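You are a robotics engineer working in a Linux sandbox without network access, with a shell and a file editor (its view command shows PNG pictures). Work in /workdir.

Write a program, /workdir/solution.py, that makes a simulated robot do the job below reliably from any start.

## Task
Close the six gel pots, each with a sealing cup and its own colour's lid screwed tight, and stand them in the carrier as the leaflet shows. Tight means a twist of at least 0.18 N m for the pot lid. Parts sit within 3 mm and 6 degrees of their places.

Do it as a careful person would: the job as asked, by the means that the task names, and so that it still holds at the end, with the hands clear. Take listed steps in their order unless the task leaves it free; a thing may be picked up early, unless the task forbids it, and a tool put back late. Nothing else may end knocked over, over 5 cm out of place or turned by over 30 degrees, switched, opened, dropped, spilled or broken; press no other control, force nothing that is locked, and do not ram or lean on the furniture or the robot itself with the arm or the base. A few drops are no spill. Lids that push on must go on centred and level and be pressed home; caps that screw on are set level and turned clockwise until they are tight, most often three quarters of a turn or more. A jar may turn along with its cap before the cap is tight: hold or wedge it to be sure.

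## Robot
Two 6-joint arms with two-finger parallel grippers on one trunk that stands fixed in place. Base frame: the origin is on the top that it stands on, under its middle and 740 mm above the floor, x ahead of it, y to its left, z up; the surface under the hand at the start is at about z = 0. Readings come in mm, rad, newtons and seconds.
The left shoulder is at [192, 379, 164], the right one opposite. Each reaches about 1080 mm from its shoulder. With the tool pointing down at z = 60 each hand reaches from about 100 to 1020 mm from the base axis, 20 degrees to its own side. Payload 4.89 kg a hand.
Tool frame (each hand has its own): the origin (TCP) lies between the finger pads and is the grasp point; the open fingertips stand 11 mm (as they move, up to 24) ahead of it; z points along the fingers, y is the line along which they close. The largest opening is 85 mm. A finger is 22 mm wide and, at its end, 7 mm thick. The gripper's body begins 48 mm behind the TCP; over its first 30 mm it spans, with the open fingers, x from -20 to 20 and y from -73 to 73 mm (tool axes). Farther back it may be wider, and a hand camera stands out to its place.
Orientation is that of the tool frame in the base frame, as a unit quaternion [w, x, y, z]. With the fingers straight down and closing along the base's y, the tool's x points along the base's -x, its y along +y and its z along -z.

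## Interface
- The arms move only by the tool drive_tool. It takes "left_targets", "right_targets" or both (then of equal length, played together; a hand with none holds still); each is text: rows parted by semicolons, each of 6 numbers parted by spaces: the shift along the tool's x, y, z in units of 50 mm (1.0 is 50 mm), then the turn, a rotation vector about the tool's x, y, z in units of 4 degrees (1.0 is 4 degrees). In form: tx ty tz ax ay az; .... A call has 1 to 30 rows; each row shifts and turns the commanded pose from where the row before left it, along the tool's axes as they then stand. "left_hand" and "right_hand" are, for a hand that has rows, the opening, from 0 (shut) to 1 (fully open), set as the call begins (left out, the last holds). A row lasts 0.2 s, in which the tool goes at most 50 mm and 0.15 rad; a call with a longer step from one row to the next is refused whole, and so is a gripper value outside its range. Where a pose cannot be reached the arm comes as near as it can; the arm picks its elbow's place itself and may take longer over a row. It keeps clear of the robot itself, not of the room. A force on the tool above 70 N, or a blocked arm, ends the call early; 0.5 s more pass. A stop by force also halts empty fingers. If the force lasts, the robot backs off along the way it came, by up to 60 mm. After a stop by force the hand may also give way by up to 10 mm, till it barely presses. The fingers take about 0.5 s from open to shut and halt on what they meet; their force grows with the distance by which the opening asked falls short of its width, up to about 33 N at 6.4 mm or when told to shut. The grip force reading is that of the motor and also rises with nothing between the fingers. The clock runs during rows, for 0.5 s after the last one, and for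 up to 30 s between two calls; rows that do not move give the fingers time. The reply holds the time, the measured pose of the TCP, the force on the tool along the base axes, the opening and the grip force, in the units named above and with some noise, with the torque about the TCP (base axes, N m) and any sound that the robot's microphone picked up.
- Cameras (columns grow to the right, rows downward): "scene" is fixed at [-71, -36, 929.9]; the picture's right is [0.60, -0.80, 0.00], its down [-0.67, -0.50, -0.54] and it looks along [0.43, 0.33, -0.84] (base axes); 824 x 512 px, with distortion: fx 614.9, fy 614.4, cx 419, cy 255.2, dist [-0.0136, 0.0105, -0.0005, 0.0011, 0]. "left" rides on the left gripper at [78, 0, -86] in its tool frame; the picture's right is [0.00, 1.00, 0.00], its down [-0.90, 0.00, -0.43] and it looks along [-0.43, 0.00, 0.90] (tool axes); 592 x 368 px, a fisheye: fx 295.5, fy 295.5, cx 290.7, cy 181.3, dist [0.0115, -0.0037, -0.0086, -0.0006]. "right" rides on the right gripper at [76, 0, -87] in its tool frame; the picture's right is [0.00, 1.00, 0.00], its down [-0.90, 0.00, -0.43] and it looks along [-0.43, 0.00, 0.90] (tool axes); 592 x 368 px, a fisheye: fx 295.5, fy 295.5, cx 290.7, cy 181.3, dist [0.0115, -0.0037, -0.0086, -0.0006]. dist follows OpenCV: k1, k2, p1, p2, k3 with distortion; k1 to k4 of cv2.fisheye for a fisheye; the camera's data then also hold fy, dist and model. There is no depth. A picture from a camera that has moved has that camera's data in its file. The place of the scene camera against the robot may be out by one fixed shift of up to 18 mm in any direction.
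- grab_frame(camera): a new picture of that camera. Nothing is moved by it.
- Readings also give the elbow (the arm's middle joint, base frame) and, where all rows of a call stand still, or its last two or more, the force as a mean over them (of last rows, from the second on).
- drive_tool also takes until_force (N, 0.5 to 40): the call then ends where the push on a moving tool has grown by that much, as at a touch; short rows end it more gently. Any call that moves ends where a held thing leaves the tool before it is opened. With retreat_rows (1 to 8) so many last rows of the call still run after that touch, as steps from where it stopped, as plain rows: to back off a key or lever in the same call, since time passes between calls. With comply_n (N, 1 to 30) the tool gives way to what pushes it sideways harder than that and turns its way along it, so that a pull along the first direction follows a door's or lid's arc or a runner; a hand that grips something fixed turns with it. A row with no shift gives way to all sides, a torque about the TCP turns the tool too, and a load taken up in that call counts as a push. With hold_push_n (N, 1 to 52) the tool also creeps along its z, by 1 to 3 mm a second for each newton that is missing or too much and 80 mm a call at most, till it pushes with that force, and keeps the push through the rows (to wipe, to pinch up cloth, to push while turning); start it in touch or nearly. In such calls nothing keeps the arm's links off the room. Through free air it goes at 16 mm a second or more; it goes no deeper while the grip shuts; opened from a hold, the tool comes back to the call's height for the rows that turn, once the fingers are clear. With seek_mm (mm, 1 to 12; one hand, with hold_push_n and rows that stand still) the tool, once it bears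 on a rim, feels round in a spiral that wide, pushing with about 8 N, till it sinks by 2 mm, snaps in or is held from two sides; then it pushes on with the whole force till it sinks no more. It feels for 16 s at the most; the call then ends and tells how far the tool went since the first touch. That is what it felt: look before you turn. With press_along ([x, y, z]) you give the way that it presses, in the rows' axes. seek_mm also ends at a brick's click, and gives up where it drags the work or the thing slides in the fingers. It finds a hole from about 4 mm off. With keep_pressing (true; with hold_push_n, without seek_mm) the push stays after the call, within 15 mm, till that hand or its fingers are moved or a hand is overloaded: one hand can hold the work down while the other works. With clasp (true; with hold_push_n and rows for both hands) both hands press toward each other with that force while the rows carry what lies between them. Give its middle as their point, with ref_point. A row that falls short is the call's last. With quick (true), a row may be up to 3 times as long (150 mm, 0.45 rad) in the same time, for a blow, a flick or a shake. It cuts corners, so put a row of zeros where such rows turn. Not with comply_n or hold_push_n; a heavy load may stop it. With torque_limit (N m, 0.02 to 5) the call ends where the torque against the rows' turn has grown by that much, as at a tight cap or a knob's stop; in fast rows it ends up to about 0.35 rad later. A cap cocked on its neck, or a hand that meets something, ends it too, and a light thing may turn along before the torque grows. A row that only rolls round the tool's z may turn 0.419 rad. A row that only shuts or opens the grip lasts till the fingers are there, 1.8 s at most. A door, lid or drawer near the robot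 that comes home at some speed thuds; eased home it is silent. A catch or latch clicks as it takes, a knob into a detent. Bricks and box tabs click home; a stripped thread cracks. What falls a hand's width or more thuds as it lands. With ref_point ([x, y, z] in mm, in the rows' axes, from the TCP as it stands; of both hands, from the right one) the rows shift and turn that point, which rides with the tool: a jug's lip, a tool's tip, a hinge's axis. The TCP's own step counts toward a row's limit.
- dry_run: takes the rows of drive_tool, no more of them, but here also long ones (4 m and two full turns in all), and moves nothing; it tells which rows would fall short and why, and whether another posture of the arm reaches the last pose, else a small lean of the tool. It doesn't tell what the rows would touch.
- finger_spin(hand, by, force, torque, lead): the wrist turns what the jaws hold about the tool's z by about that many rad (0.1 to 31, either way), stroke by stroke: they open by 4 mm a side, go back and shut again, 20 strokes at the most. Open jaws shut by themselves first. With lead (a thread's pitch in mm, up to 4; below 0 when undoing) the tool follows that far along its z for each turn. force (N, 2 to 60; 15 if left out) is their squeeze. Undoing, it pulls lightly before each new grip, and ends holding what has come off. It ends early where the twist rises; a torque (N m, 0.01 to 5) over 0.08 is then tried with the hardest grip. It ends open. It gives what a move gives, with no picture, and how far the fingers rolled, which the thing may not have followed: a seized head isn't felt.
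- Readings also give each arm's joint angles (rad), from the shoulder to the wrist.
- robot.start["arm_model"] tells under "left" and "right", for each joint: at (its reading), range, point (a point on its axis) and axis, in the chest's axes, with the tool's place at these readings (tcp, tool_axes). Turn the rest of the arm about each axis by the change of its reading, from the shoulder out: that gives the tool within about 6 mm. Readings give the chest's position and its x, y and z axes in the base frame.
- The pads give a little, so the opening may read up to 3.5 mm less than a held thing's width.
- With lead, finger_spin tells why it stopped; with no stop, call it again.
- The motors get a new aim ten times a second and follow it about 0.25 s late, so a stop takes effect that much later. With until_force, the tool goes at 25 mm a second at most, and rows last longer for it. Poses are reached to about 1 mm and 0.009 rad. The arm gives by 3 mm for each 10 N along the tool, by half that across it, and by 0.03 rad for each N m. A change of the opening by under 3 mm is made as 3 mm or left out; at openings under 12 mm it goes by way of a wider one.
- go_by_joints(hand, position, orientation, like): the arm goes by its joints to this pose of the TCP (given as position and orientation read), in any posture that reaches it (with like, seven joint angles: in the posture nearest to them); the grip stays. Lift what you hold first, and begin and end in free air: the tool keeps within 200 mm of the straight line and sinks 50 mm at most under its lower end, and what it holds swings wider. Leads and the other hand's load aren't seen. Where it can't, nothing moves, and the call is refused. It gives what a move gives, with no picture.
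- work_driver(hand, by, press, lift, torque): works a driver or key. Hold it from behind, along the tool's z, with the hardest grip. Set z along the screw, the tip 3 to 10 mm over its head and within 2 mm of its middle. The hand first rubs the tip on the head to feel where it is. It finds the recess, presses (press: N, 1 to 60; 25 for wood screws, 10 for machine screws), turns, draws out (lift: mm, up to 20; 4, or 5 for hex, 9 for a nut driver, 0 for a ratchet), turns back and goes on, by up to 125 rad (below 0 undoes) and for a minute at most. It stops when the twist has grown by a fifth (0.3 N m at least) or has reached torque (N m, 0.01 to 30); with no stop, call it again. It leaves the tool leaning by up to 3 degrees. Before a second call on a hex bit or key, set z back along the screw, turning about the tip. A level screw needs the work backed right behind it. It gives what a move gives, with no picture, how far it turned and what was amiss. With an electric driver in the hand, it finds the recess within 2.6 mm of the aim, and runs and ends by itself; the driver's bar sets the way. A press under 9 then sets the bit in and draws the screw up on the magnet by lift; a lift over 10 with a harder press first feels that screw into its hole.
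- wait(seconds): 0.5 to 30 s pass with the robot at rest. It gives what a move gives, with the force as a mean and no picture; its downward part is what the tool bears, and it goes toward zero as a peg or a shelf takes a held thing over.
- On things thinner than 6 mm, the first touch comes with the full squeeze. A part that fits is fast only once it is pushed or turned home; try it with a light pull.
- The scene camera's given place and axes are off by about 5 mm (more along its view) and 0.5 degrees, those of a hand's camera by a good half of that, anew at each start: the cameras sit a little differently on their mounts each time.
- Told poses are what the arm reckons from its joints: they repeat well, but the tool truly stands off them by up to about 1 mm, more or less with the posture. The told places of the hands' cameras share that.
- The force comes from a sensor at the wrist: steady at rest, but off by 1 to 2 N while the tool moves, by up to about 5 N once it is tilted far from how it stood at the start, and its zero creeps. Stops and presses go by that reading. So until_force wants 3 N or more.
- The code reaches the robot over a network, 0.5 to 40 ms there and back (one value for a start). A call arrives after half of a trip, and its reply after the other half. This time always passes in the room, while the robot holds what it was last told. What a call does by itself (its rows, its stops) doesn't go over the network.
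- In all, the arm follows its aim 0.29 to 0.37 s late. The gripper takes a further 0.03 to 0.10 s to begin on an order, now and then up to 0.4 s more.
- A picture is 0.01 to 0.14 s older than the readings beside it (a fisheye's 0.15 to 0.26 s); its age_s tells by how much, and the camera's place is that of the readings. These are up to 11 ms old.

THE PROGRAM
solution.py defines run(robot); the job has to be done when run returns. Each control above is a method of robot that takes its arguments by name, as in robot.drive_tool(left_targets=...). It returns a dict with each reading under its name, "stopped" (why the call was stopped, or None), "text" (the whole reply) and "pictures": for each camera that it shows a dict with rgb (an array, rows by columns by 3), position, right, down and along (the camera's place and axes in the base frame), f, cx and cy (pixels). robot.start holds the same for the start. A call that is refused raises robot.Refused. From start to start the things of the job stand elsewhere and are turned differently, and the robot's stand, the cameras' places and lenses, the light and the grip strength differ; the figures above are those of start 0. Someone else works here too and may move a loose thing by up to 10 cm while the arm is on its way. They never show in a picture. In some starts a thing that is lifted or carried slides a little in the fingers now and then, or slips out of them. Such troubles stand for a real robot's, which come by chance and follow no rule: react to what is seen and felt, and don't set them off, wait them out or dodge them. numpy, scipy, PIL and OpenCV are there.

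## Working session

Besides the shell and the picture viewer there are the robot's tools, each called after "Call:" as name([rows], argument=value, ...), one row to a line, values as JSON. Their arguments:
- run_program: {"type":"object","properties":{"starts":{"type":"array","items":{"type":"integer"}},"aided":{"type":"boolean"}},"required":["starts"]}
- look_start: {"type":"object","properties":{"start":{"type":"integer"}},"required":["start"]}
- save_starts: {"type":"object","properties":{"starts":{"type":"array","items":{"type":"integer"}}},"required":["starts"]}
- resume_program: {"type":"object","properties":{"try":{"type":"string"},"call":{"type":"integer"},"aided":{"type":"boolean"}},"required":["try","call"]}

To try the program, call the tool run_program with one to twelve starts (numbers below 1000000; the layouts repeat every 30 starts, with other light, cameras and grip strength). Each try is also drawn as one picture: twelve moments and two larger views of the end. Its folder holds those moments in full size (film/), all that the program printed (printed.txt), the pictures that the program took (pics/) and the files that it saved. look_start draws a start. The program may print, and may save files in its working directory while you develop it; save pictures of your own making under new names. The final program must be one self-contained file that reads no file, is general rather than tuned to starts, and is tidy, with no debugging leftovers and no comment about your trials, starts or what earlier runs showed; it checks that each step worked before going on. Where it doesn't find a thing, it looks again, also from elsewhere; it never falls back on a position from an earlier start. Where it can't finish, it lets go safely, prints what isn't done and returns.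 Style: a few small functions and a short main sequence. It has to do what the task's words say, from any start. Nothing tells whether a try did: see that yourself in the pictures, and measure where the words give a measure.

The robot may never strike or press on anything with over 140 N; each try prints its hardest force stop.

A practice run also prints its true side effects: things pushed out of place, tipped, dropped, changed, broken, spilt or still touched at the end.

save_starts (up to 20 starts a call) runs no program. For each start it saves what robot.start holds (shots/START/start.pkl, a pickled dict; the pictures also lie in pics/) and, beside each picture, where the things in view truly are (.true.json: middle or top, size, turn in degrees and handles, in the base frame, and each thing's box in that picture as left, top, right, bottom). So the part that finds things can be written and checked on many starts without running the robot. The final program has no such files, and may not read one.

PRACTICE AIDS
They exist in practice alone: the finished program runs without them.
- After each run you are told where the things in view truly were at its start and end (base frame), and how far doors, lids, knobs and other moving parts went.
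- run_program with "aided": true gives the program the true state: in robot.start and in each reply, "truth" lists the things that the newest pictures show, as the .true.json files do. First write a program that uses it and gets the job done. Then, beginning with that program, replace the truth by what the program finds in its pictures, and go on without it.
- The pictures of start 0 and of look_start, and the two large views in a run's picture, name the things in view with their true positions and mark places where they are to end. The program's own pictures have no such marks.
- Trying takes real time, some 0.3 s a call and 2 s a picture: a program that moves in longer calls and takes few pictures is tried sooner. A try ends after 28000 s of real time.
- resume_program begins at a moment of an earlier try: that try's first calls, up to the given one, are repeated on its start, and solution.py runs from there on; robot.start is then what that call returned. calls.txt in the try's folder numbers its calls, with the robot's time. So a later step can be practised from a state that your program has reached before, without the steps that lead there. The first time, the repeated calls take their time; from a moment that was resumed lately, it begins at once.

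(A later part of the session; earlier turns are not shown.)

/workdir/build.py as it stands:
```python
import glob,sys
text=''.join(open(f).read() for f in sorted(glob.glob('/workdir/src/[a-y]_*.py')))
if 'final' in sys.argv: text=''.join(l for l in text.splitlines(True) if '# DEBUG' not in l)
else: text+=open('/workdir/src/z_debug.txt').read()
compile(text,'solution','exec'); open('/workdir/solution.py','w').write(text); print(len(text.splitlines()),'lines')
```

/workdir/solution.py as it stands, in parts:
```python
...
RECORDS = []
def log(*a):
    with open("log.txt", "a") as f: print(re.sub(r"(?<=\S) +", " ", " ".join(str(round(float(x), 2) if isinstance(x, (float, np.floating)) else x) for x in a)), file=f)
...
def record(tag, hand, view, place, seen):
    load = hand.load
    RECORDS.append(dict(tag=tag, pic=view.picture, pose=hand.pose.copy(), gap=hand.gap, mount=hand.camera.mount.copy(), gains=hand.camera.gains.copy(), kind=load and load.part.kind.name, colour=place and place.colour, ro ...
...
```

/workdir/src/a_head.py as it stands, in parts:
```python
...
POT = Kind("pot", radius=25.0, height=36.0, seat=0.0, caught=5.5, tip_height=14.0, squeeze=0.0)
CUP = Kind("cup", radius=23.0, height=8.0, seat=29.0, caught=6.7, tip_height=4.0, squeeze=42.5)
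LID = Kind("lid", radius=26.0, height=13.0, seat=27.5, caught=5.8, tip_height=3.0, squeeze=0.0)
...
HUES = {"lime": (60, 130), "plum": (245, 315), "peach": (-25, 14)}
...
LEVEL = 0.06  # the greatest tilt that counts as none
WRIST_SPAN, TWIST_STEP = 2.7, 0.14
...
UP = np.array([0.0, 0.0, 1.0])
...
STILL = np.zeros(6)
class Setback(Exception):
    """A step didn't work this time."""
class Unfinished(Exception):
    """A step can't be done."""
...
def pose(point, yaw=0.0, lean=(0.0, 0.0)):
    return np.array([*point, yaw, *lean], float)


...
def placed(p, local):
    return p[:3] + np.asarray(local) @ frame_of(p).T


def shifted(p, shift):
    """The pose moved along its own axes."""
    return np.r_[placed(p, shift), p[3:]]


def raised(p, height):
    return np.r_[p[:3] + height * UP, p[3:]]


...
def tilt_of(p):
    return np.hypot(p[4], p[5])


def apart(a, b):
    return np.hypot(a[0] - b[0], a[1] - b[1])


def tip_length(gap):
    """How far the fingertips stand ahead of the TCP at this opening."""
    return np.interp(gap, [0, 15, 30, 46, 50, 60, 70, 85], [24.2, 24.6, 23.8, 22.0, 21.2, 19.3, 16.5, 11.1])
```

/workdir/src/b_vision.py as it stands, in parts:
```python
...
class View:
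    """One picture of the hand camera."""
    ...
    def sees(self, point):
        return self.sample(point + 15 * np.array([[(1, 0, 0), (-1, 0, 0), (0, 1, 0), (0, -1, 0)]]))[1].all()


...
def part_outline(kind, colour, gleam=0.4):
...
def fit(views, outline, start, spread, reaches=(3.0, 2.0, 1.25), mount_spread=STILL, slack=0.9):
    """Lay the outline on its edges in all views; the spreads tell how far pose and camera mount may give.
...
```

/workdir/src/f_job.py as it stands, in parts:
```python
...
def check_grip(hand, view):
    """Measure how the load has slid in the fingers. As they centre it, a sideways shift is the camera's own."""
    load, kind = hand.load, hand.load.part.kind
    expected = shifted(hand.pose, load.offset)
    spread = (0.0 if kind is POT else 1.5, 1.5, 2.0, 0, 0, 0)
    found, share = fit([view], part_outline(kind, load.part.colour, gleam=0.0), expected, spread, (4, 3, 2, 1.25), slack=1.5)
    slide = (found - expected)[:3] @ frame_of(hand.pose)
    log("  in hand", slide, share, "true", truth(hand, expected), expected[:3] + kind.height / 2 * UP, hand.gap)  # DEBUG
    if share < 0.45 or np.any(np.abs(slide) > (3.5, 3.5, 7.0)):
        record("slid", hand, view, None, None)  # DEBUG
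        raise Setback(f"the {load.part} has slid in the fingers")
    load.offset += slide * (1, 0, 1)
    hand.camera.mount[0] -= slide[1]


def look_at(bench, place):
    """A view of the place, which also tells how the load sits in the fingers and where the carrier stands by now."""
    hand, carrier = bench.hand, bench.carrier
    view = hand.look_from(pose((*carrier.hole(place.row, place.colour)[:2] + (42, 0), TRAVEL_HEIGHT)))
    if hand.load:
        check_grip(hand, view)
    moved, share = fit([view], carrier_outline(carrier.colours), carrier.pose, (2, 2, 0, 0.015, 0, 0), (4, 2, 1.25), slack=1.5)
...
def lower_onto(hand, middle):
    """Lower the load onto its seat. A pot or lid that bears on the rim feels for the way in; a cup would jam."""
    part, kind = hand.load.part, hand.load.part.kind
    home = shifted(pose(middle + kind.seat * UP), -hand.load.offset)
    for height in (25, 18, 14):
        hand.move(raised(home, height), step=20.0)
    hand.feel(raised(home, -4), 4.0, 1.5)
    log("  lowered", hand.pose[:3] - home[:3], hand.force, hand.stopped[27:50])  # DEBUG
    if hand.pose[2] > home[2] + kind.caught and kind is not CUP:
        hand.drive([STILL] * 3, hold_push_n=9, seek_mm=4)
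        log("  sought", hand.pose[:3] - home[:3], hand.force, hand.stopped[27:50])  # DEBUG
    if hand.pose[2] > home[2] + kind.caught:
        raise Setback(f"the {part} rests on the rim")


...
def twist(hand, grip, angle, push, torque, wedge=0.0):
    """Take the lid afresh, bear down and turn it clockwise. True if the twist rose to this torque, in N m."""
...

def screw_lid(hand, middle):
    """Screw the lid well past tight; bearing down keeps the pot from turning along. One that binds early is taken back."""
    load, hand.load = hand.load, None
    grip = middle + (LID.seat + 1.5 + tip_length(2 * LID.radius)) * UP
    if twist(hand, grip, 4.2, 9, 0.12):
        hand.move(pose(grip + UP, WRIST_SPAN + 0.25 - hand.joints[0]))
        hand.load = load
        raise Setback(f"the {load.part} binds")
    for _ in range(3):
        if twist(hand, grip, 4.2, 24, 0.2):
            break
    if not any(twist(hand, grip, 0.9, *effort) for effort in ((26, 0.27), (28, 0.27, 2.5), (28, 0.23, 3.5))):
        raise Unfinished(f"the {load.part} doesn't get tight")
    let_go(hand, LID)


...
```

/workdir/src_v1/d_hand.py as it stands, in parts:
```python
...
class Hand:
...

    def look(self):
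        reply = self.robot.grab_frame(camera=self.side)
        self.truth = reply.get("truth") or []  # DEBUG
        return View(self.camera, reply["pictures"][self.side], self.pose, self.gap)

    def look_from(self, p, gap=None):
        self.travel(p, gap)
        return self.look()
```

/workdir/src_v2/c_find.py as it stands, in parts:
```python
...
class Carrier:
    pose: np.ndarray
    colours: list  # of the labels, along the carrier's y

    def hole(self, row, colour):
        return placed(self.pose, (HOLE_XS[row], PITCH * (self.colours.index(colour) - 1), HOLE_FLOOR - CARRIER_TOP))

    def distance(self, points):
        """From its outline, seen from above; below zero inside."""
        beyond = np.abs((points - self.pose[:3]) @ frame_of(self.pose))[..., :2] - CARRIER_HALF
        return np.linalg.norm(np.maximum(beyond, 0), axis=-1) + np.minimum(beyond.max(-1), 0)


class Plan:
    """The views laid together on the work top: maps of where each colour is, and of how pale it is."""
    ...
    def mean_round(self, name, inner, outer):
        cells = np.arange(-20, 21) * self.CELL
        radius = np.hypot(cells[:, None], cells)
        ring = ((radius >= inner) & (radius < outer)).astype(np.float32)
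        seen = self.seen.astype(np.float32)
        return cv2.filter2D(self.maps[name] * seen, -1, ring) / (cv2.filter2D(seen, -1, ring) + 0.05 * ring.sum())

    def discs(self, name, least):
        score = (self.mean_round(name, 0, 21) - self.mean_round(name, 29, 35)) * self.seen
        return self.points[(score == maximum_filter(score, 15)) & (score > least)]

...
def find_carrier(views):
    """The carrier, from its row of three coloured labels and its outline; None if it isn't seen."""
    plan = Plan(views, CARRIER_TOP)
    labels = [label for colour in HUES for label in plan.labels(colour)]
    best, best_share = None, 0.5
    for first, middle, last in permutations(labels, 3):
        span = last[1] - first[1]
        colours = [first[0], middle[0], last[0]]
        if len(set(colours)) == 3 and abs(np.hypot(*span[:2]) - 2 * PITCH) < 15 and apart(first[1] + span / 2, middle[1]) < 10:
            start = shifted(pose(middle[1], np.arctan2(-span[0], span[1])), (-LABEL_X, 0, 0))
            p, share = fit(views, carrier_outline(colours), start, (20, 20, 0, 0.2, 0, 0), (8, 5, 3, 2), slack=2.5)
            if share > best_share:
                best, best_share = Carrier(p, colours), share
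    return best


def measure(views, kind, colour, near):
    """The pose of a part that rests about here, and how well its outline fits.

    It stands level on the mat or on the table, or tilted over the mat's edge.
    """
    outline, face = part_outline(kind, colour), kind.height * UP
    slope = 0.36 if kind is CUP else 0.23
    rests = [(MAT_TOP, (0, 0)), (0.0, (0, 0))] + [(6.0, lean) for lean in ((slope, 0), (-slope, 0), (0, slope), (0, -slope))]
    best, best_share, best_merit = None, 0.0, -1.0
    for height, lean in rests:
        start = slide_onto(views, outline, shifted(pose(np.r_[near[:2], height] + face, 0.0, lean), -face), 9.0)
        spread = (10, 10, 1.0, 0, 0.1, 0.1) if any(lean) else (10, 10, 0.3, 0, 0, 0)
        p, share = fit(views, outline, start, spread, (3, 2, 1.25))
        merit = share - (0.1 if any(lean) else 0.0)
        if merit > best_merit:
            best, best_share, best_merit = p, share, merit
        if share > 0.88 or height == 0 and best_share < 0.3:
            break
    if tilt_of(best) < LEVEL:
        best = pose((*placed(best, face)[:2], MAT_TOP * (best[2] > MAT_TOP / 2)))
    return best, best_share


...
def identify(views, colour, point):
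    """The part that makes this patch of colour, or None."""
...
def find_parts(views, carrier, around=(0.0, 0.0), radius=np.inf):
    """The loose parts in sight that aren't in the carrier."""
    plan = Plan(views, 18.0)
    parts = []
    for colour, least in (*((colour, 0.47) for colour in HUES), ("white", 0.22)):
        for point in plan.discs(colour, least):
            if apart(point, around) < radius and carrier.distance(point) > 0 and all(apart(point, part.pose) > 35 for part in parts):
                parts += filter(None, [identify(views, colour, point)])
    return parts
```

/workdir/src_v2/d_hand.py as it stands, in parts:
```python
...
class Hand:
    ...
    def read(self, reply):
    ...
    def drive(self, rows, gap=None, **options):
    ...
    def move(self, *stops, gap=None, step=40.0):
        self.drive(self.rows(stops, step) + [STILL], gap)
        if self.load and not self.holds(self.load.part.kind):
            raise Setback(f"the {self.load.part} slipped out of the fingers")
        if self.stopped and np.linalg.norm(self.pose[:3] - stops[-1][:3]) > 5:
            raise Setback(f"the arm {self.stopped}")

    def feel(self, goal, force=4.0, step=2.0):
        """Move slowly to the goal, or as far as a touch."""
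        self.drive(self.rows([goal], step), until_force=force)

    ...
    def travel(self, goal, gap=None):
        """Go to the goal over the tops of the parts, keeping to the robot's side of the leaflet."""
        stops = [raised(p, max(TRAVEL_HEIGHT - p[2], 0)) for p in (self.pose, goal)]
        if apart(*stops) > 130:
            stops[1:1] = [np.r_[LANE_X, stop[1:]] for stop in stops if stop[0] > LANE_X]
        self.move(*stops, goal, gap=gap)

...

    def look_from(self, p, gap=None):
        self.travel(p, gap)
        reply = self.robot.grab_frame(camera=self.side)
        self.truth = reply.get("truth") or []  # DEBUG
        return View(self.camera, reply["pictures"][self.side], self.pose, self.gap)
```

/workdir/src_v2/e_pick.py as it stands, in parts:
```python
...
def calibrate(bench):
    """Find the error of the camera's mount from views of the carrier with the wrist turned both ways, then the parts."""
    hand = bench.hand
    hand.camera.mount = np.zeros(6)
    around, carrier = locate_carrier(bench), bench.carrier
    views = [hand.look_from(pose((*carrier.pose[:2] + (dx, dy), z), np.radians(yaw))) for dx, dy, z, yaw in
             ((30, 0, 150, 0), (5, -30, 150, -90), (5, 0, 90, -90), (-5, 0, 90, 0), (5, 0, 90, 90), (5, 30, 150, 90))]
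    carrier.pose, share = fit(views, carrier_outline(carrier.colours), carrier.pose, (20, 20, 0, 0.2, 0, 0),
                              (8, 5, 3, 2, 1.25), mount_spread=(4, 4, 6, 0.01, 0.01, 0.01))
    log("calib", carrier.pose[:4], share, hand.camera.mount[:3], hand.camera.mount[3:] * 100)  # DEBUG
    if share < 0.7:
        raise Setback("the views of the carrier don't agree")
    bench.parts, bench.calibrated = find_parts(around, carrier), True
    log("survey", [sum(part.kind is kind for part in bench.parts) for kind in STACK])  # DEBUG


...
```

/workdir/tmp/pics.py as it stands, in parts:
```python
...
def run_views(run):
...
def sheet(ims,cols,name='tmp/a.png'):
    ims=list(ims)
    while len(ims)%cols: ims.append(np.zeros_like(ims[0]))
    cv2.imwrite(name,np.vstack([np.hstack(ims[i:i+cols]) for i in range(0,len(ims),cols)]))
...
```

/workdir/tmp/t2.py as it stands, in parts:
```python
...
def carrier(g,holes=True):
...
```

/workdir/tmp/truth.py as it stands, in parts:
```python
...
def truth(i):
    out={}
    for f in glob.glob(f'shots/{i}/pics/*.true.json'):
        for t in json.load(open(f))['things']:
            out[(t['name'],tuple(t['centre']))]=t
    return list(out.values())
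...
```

```bash
cd /workdir && cat > tmp/graspset.py <<'EOF'
import sys,re,glob,pickle
sys.path.insert(0,'/workdir/tmp')
from pics import *
def cases(run):
    cam,V=run_views(run); keys=sorted(V); i=12; out=[]
    for l in open(f'runs/{run}/log.txt'):
        if not l.startswith('grasp'): continue
        w=l.split(); a=[np.array([float(x) for x in m.split()]) for m in re.findall(r"\[([-\d. e]+)\]",l)]
        kind={'pot':POT,'cup':CUP,'lid':LID}[w[2]]
        while i<len(keys) and not (V[keys[i]].pose[2]<104 and apart(V[keys[i]].pose,a[0])<60 and V[keys[i-1]].pose[2]>110 and V[keys[i-2]].pose[2]>110): i+=1
        if i>=len(keys): break
        m=re.search(w[2]+r"\[([-\d. ]+)\](t(\d+))?",l)
        true=np.array([float(x) for x in m.group(1).split()]) if m else None
        out.append(dict(run=run,kind=kind,colour=w[1],at=a[0],lean=a[1],true=true,tilt=int(m.group(3) or 0) if m else None,views=[V[k] for k in keys[i-2:i+1]],keys=keys[i-2:i+1]))
        i+=1
    return out
if __name__=='__main__':
    rows=[]
    for d in sorted(glob.glob('runs/023_*')):
        for c in cases(d[5:]):
            if c['true'] is None: continue
            kind=c['kind']; outline=part_outline(kind,c['colour'])
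            p,share=measure(c['views'],kind,c['colour'],c['at'])
            f,sh=fit(c['views'],outline,p,(5,5,3,0,.1,.1),(2,1.25))
            rows.append((kind.name,c['tilt'],np.degrees(tilt_of(p)),share,np.degrees(tilt_of(f)),sh,f[2]-p[2]))
            if c['tilt'] or np.degrees(tilt_of(f))>2.5: print(c['run'],c['keys'],kind.name,c['true'],c['tilt'],'|',p[:3],np.degrees(p[4:]),round(share,2),'|',f[:3],np.degrees(f[4:]),round(sh,2))
    for k in ('pot','cup','lid'):
        v=np.array([r[1:] for r in rows if r[0]==k and not r[1]]); print(k,len(v),v.mean(0),v.max(0),v.min(0))
EOF
time python tmp/graspset.py
```

```text
023_start11 [159, 161, 164] pot [536. 593.  23.] 13 | [533.38 592.84   4.98] [-0.14 12.01] 0.96 | [533.52 592.86   4.77] [-0.11 11.94] 0.95
023_start11 [718, 720, 723] lid [292. -76.  11.] 11 | [293.11 -74.83   5.55] [11.71  0.41] 0.96 | [293.15 -74.85   5.48] [11.68  0.3 ] 0.96
023_start12 [672, 674, 677] lid [294. -83.  11.] 9 | [295.27 -83.28   8.  ] [0. 0.] 0.88 | [295.09 -82.52   4.99] [7.82 0.62] 0.96
023_start15 [343, 345, 348] cup [197. 143.  11.] 23 | [198.38 143.04   7.34] [  0.07 -22.71] 0.99 | [198.37 143.06   7.36] [  0.28 -22.73] 0.99
023_start15 [654, 656, 659] lid [302. -82.  11.] 10 | [302.38 -80.46   4.53] [10.74  1.34] 0.72 | [302.4  -80.43   4.56] [11.39  1.12] 0.68
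023_start17 [378, 380, 384] cup [301. -73.   9.] 15 | [299.44 -72.95   5.1 ] [14.21  0.68] 0.93 | [299.43 -72.96   5.09] [14.1   0.78] 0.92
023_start17 [480, 483, 486] lid [450. 120.  15.] 0 | [449.65 119.19   8.  ] [0. 0.] 0.77 | [449.79 118.91   7.28] [-2.47 -0.91] 0.8
023_start19 [161, 163, 166] pot [486. 675.  23.] 13 | [484.47 671.26   6.17] [-12.63   0.25] 0.57 | [484.46 671.37   6.13] [-12.46   0.33] 0.57
023_start20 [439, 441, 444] cup [244. -72.   9.] 15 | [243.43 -71.62   5.91] [15.97 -2.66] 0.77 | [243.07 -71.62   5.6 ] [15.79 -0.69] 0.69
023_start23 [636, 638, 641] lid [506. -66.  12.] 12 | [505.58 -64.8    5.56] [13.12  4.04] 0.77 | [505.59 -64.82   5.52] [13.09  4.18] 0.78
023_start23 [703, 705, 708] lid [304. -83.  11.] 10 | [305.15 -81.6    4.82] [10.43  0.9 ] 0.74 | [305.19 -81.58   4.88] [11.07  0.54] 0.68
023_start27 [174, 176, 180] pot [355. 672.  23.] 15 | [354.58 668.36   6.77] [-14.25   0.25] 0.66 | [354.6  668.33   6.76] [-14.32   0.22] 0.66
023_start27 [412, 414, 417] cup [282. 674.   9.] 14 | [282.03 674.23   3.54] [-14.46  -6.6 ] 0.54 | [282.1  674.25   4.17] [-14.14  -0.68] 0.44
023_start27 [734, 736, 739] lid [306. -79.  11.] 10 | [306.94 -78.32   5.62] [11.15  1.23] 0.7 | [306.91 -78.28   5.63] [11.42  1.66] 0.66
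023_start29 [709, 711, 714] lid [339. -80.  11.] 10 | [340.73 -78.75   5.11] [11.04 -0.25] 0.96 | [340.73 -78.77   5.08] [10.87 -0.17] 0.96
023_start35 [159, 161, 164] pot [540. 620.  22.] 12 | [534.8  619.51   5.87] [ 0.12 10.99] 0.94 | [534.95 619.48   5.64] [ 0.08 10.94] 0.94
023_start35 [344, 346, 351] cup [197. 484.  11.] 23 | [197.46 483.69   7.23] [  0.01 -22.71] 0.98 | [197.46 483.69   7.25] [  0.01 -22.72] 0.98
023_start35 [603, 605, 608] lid [531.  28.  12.] 13 | [528.09  28.33   6.38] [ 0.49 13.63] 0.93 | [528.08  28.31   6.41] [ 0.13 13.59] 0.92
023_start35 [670, 672, 675] lid [347. -66.  13.] 15 | [346.06 -64.18   6.11] [14.39 -0.25] 0.9 | [346.06 -64.16   6.16] [14.45 -0.33] 0.9
023_start46 [369, 371, 379] cup [204. 441.  12.] 0 | [205.3  441.39   8.  ] [0. 0.] 0.86 | [205.63 441.55   8.58] [ 1.35 -2.86] 0.89
023_start6 [388, 390, 394] cup [286. 666.  10.] 20 | [285.59 665.92   6.19] [-17.63   3.45] 0.74 | [286.18 665.59   6.3 ] [-19.43   0.24] 0.68
023_start6 [542, 544, 548] lid [375.  50.  15.] 0 | [376.09  49.62   8.  ] [0. 0.] 0.78 | [375.79  49.9    8.23] [2.13 1.49] 0.82
023_start6 [691, 693, 696] lid [526. -17.  13.] 16 | [524.61 -17.06   6.94] [ 1.  16.3] 0.84 | [524.49 -17.1    7.07] [ 0.18 16.65] 0.82
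pot 74 [0.   0.   0.84 0.48 0.84 0.46] [0.   0.   0.93 1.96 0.92 1.93] [ 0.    0.    0.6   0.05  0.6  -1.76]
cup 91 [0.   0.   0.97 0.56 0.97 0.06] [0.   0.   1.   3.17 1.   1.24] [ 0.    0.    0.82  0.03  0.83 -1.3 ]
lid 53 [0.   0.   0.93 1.03 0.94 0.34] [0.   0.   0.98 2.63 0.98 1.  ] [ 0.    0.    0.77  0.16  0.8  -0.72]
real	0m52.935s
user	0m43.498s
sys	0m2.146s
```

```bash
cd /workdir && python - <<'EOF'
import re
p='src/c_find.py'; s=open(p).read()
s=s.replace("""            break
    if tilt_of(best) < LEVEL:
""","""            break
    eased, share = fit(views, outline, best, (5, 5, 3, 0, 0.1, 0.1), (2, 1.25))
    if tilt_of(eased) > 1.7 * LEVEL and share > best_share:
        best, best_share = eased, share
    if tilt_of(best) < LEVEL:
""")
open(p,'w').write(s)
EOF
python build.py; grep -h "SETBACK" runs/023_*/log.txt | sed -e 's/\[.*//' -e 's/lime \|plum \|peach //' | sort | uniq -c | sort -rn; grep -n "isn't where" runs/023_*/log.txt | cut -c1-140
```

```text
976 lines
     23 SETBACK the white cup has to be stood level and taken afresh 
     20 SETBACK no lid is to be seen 
     13 SETBACK the lid has to be stood level and taken afresh 
      5 SETBACK the white cup isn't where it was 
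      4 SETBACK the pot has to be stood level and taken afresh 
      3 SETBACK the lid isn't where it was 
      2 SETBACK the white cup slipped out of the fingers 
      2 SETBACK the pot slipped out of the fingers 
      2 SETBACK the pot isn't where it was 
      2 SETBACK the fingers missed the lid 
      1 SETBACK the lid rests on the rim 
      1 SETBACK the fingers missed the pot 
runs/023_start12/log.txt:21:SETBACK the plum pot isn't where it was [428.6 356.9 150.3] 85.2
runs/023_start12/log.txt:137:SETBACK the plum lid isn't where it was [286.7 127.1 149.8] 85.2
runs/023_start19/log.txt:96:SETBACK the plum lid isn't where it was [312.5 117.7 149.3] 85.1
runs/023_start20/log.txt:39:SETBACK the white cup isn't where it was [264.5 167.1 150.2] 85.0
runs/023_start20/log.txt:52:SETBACK the white cup isn't where it was [337.4 406.2 150.3] 85.0
runs/023_start27/log.txt:10:SETBACK the peach pot isn't where it was [456.8 439. 150.3] 85.3
runs/023_start29/log.txt:69:SETBACK the white cup isn't where it was [309.1 497.1 138.1] 85.3
runs/023_start29/log.txt:80:SETBACK the white cup isn't where it was [309.5 496.6 138.7] 85.3
runs/023_start35/log.txt:140:SETBACK the peach lid isn't where it was [267.9 -1.1 149.9] 85.2
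runs/023_start6/log.txt:62:SETBACK the white cup isn't where it was [366.2 512.2 138.9] 85.2
```

```bash
cd /workdir && cat > tmp/miss.py <<'EOF'
import sys
sys.path.insert(0,'/workdir/tmp')
from pics import *
ims=[]
for run,xy,keys,col in (('023_start29',(241,513),(331,333),'white'),('023_start29',(241,513),(386,388),'white'),('023_start6',(298,531),(295,297),'white')):
    cam,V=run_views(run); views=[V[k] for k in keys]
    plan=Plan(views,18.0)
    score=(plan.mean_round(col,0,21)-plan.mean_round(col,29,35))*plan.seen
    d=np.linalg.norm(plan.points[...,:2]-xy,axis=-1)
    i=np.unravel_index(np.argmax(np.where(d<20,score,-9)),score.shape)
    pts=[p for p in plan.discs(col,0.1) if apart(p,xy)<40]
    print(run,keys,'score',score[i],plan.points[i],'discs',pts,[v.sees(plan.points[i]) for v in views],measure(views,CUP,col,plan.points[i]))
    ims+=[cv2.resize(v.picture['rgb'][...,::-1],None,fx=.8,fy=.8) for v in views]
sheet(ims,2)
EOF
python tmp/miss.py
```

```text
023_start29 (331, 333) score 0.19592905 [236. 512.  18.] discs [array([236., 512.,  18.])] [np.True_, np.True_] (array([242.81, 512.94,   8.  ,   0.  ,   0.  ,   0.  ]), np.float64(0.9958333333333333))
023_start29 (386, 388) score 0.21709585 [236. 512.  18.] discs [array([236., 512.,  18.])] [np.True_, np.True_] (array([242.75, 513.09,   8.  ,   0.  ,   0.  ,   0.  ]), np.float64(0.975))
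023_start6 (295, 297) score 0.20691347 [296. 532.  18.] discs [array([296., 532.,  18.])] [np.True_, np.True_] (array([299.58, 531.63,   8.  ,   0.  ,   0.  ,   0.  ]), np.float64(0.9958333333333333))
```

```bash
cd /workdir && cat > tmp/thr.py <<'EOF'
import sys
sys.path.insert(0,'/workdir/tmp')
from pics import *
car=Carrier(pose((370.,300.,24.)),['plum','lime','peach'])
for d in sorted(glob.glob('runs/023_*')):
    cam,V=run_views(d[5:]); keys=[k for k in sorted(V) if k>0]
    groups=[keys[:6]]+[[a,b] for a,b in zip(keys[12:],keys[13:]) if b==a+2 and 110<V[a].pose[2]<200 and 110<V[b].pose[2]<200]
    for g in groups:
        views=[V[k] for k in g]; plan=Plan(views,18.0)
        score=(plan.mean_round('white',0,21)-plan.mean_round('white',29,35))*plan.seen
        known=[p for c in HUES for p in plan.discs(c,0.47)]+list(plan.discs('white',.22))
        c0=np.mean([v.pose[:2] for v in views],0)
        for p in plan.discs('white',0.12):
            if car.distance(p)>0 and all(apart(p,q)>35 for q in known) and (len(g)>2 or apart(p,c0)<160):
                i=(np.linalg.norm(plan.points-p,axis=-1)<.1); part=identify(views,'white',p)
                if part: print(d[5:],g,p[:2],score[i],part.pose[:3],np.degrees(part.pose[4:]),round(measure([v for v in views if v.sees(p)][:3],CUP,'white',p)[1],2))
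EOF
time python tmp/thr.py
```

```text
023_start17 [5, 8, 10, 13, 15, 17] [ 688. -340.] [0.19] [ 693.37 -339.59    6.45] [-23.18   1.92] 0.64
023_start19 [137, 139] [252. 560.] [0.18] [250.   563.25   8.  ] [0. 0.] 1.0
023_start19 [309, 311] [254. 560.] [0.19] [250.25 563.14   8.  ] [0. 0.] 0.95
023_start27 [5, 8, 10, 13, 15, 17] [230. 164.] [0.2] [233.86 165.27   8.  ] [0. 0.] 0.67
023_start27 [5, 8, 10, 13, 15, 17] [ 672. -312.] [0.14] [ 673.83 -306.65    6.09] [-31.44   6.68] 0.72
023_start27 [191, 193] [250. 610.] [0.18] [252.84 609.74   8.  ] [0. 0.] 0.95
023_start29 [331, 333] [236. 512.] [0.2] [242.81 512.94   8.  ] [0. 0.] 1.0
023_start29 [386, 388] [236. 512.] [0.22] [242.75 513.09   8.  ] [0. 0.] 0.98
023_start46 [6, 9, 11, 14, 16, 18] [294. 494.] [0.22] [294.78 491.82   8.  ] [0. 0.] 0.93
023_start6 [295, 297] [296. 532.] [0.21] [299.58 531.63   8.  ] [0. 0.] 1.0
real	3m41.385s
user	3m30.849s
sys	0m3.477s
```

```bash
cd /workdir && grep -h "twist" runs/023_start11/log.txt | head -9 | cut -c1-200; python - <<'EOF'
import glob,re,numpy as np
tot=[];third=[]
for f in glob.glob('runs/02[23]_*/log.txt'):
    T=[(float(l.split()[1]),int(re.search(r'by (-?\d+)',l).group(1))) for l in open(f) if l.strip().startswith('twist')]
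    cur=[]
    for t,a in T+[(0.12,0)]:
        if t==0.12 and cur: tot.append([x for _,x in cur]); cur=[]
        cur.append((t,a))
print(len(tot),set(len(t) for t in tot)); v=np.array([t[:3] for t in tot]); print(v.min(0),v.mean(0),v.max(0))
EOF
```

```text
    twist 0.12 [-1. -1.2 13.5] by 240 at [ 0.3 1.3 -1.7] [-1.6 3.7 16.5] pot[417. 222. 32.]y-67 cup[417. 222. 47.]y150
    twist 0.2 [ 0.5 1.5 23.1] by 213 at [-0. 0.2 -1.9] [0.3 0.6 1.6] d): the torque grew by pot[417. 223. 32.]y-67 cup[418. 222. 47.]y150
    twist 0.27 [-0.4 0.8 25.9] by 1 at [ 0.1 -0.1 -0.2] [-0.1 -0.3 2. ] ): the torque grew by t pot[417. 223. 32.]y-68 cup[418. 222. 47.]y149
    twist 0.12 [-1.8 1. 8.1] by 240 at [ 0.4 1.2 -1.9] [-0.4 6.6 9.7] cup[417. 300. 47.]y-36 pot[417. 300. 32.]y-68 lid[417. 300. 49.]y37
    twist 0.2 [-0.4 0.9 23.4] by 212 at [ 0.3 -1.1 -1.5] [-0.2 2.4 1.2] d): the torque grew by cup[416. 300. 47.]y-36 pot[417. 300. 32.]y-69 lid[417. 300. 48.]y-175
    twist 0.27 [-1.3 0.5 26. ] by 1 at [0.2 0.2 0.2] [0.2 1.4 1.1] ): the torque grew by t cup[417. 301. 47.]y-37 pot[417. 301. 32.]y-69 lid[417. 301. 48.]y-176
    twist 0.12 [ 0. -0.9 8.4] by 240 at [-0.4 0.5 -2.3] [-2.8 1.6 11.3] pot[418. 379. 32.]y135 cup[418. 379. 47.]y30 lid[418. 379. 49.]y18
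    twist 0.2 [-1.3 0.4 24.9] by 214 at [-0.4 -0.2 -2.5] [0.4 0.4 1.9] d): the torque grew by pot[418. 379. 32.]y136 cup[418. 380. 47.]y30 lid[418. 379. 48.]y164
    twist 0.27 [-2.2 1.7 29.1] by 1 at [ 0.7 -0.2 0.4] [0.5 0.7 1.6] ): the torque grew by t pot[418. 380. 32.]y135 cup[418. 380. 47.]y30 lid[418. 380. 48.]y163
137 {3}
[240 197   0] [240.29927007 213.01459854   0.96350365] [241 219   2]
```

```bash
cd /workdir && grep -h SOUND runs/02[23]_*/log.txt | cut -c1-100 | sort | uniq -c | sort -rn | head; python - <<'EOF'
def sub(p,a,b):
    s=open(p).read(); assert s.count(a)==1,(p,a,s.count(a)); open(p,'w').write(s.replace(a,b))
sub('src/c_find.py','("white", 0.22)','("white", 0.17)')
sub('src/c_find.py','''    colours: list  # of the labels, along the carrier's y
''','''    colours: list  # of the labels, along the carrier's y
    found_at: np.ndarray  # its pose before any work was done in it
''')
sub('src/c_find.py','Carrier(p, colours), share','Carrier(p, colours, p), share')
sub('src/e_pick.py','''    log("calib",''','''    carrier.found_at = carrier.pose
    log("calib",''')
sub('src/d_hand.py','''    def look_from(self, p, gap=None):
        self.travel(p, gap)
        reply = self.robot.grab_frame(camera=self.side)
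        self.truth = reply.get("truth") or []  # DEBUG
        return View(self.camera, reply["pictures"][self.side], self.pose, self.gap)
''','''    def look(self):
        reply = self.robot.grab_frame(camera=self.side)
        self.truth = reply.get("truth") or []  # DEBUG
        return View(self.camera, reply["pictures"][self.side], self.pose, self.gap)

    def look_from(self, p, gap=None):
        self.travel(p, gap)
        return self.look()
''')
sub('src/f_job.py','''    part, kind = hand.load.part, hand.load.part.kind
    home = shifted(pose(middle + kind.seat * UP), -hand.load.offset)
    for height in (25, 18, 14):
        hand.move(raised(home, height), step=20.0)
    hand.feel(raised(home, -4), 4.0, 1.5)
    log("  lowered", hand.pose[:3] - home[:3], hand.force, hand.stopped[27:50])  # DEBUG
    if hand.pose[2] > home[2] + kind.caught and kind is not CUP:
        hand.drive([STILL] * 3, hold_push_n=9, seek_mm=4)
        log("  sought", hand.pose[:3] - home[:3], hand.force, hand.stopped[27:50])  # DEBUG
    if hand.pose[2] > home[2] + kind.caught:
        raise Setback(f"the {part} rests on the rim")
''','''    load, kind = hand.load, hand.load.part.kind

    def too_high():
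        return placed(hand.pose, load.offset)[2] > middle[2] + kind.seat + kind.caught

    home = shifted(pose(middle + kind.seat * UP), -load.offset)
    for height in (25, 18, 14):
        hand.move(raised(home, height), step=20.0)
    hand.feel(raised(home, -4), 4.0, 1.5)
    log("  lowered", hand.pose[:3] - home[:3], hand.force, hand.stopped[27:50])  # DEBUG
    if too_high() and kind is not CUP:
        hand.drive([STILL] * 3, hold_push_n=9, seek_mm=4)
        log("  sought", hand.pose[:3] - home[:3], hand.force, hand.stopped[27:50])  # DEBUG
    probe(hand)  # DEBUG
    if too_high():
        check_grip(hand, hand.look())  # it may only have slid down in the fingers
    if too_high():
        raise Setback(f"the {load.part} rests on the rim")
''')
sub('src/f_job.py','''def screw_lid(hand, middle):
    """Screw the lid well past tight; bearing down keeps the pot from turning along. One that binds early is taken back."""
    load, hand.load = hand.load, None
    grip = middle + (LID.seat + 1.5 + tip_length(2 * LID.radius)) * UP
    if twist(hand, grip, 4.2, 9, 0.12):
        hand.move(pose(grip + UP, WRIST_SPAN + 0.25 - hand.joints[0]))
        hand.load = load
        raise Setback(f"the {load.part} binds")
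''','''def screw_lid(bench, middle):
    """Screw the lid well past tight; bearing down keeps the pot from turning along.

    A lid that binds early is undone and started afresh. The aim is set a little against the carrier's creeping.
    """
    hand, load, creep = bench.hand, bench.hand.load, (bench.carrier.pose - bench.carrier.found_at)[:3]
    hand.load = None
    grip = middle - np.clip(1.2 * creep, -1.8, 1.8) + (LID.seat + 1.5 + tip_length(2 * LID.radius)) * UP
    log("  creep", creep)  # DEBUG
    for _ in range(4):
        if not twist(hand, grip, 4.2, 9, 0.12):
            break
        hand.move(pose(grip + UP, WRIST_SPAN + 0.25 - hand.joints[0]))
    else:
        raise Unfinished(f"the {load.part} binds")
''')
sub('src/f_job.py','screw_lid(hand, middle)\n    place','screw_lid(bench, middle)\n    place')
open('src/z_debug.txt','a').write('''
def probe(hand):
    view = hand.look(); load, kind = hand.load, hand.load.part.kind
    expected = shifted(hand.pose, load.offset)
    found, share = fit([view], part_outline(kind, load.part.colour, gleam=0.0), expected, (0.0 if kind is POT else 1.5, 1.5, 2.0, 0, 0, 0), (4, 3, 2, 1.25), slack=1.5)
    log("  probe", kind.name, (found - expected)[:3], share, truth(hand, expected), expected[:3] + kind.height / 2 * UP)
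    record("probe", hand, view, None, None); RECORDS[-1]["colour"] = load.part.colour
''')
EOF
python build.py; sed -n '/def withdraw/,/^def run/p' src/f_job.py
```

```text
1002 lines
def withdraw(bench):
    """Put down whatever is held and lift the hand clear."""
    hand = bench.hand
    for _ in range(3):
        with suppress(Setback, hand.robot.Refused):
            free_hand(bench)
            hand.set_gap(min(hand.gap + 11, 85))
            return hand.travel(pose((400.0, 300.0, 220.0)))


def run(robot):
```

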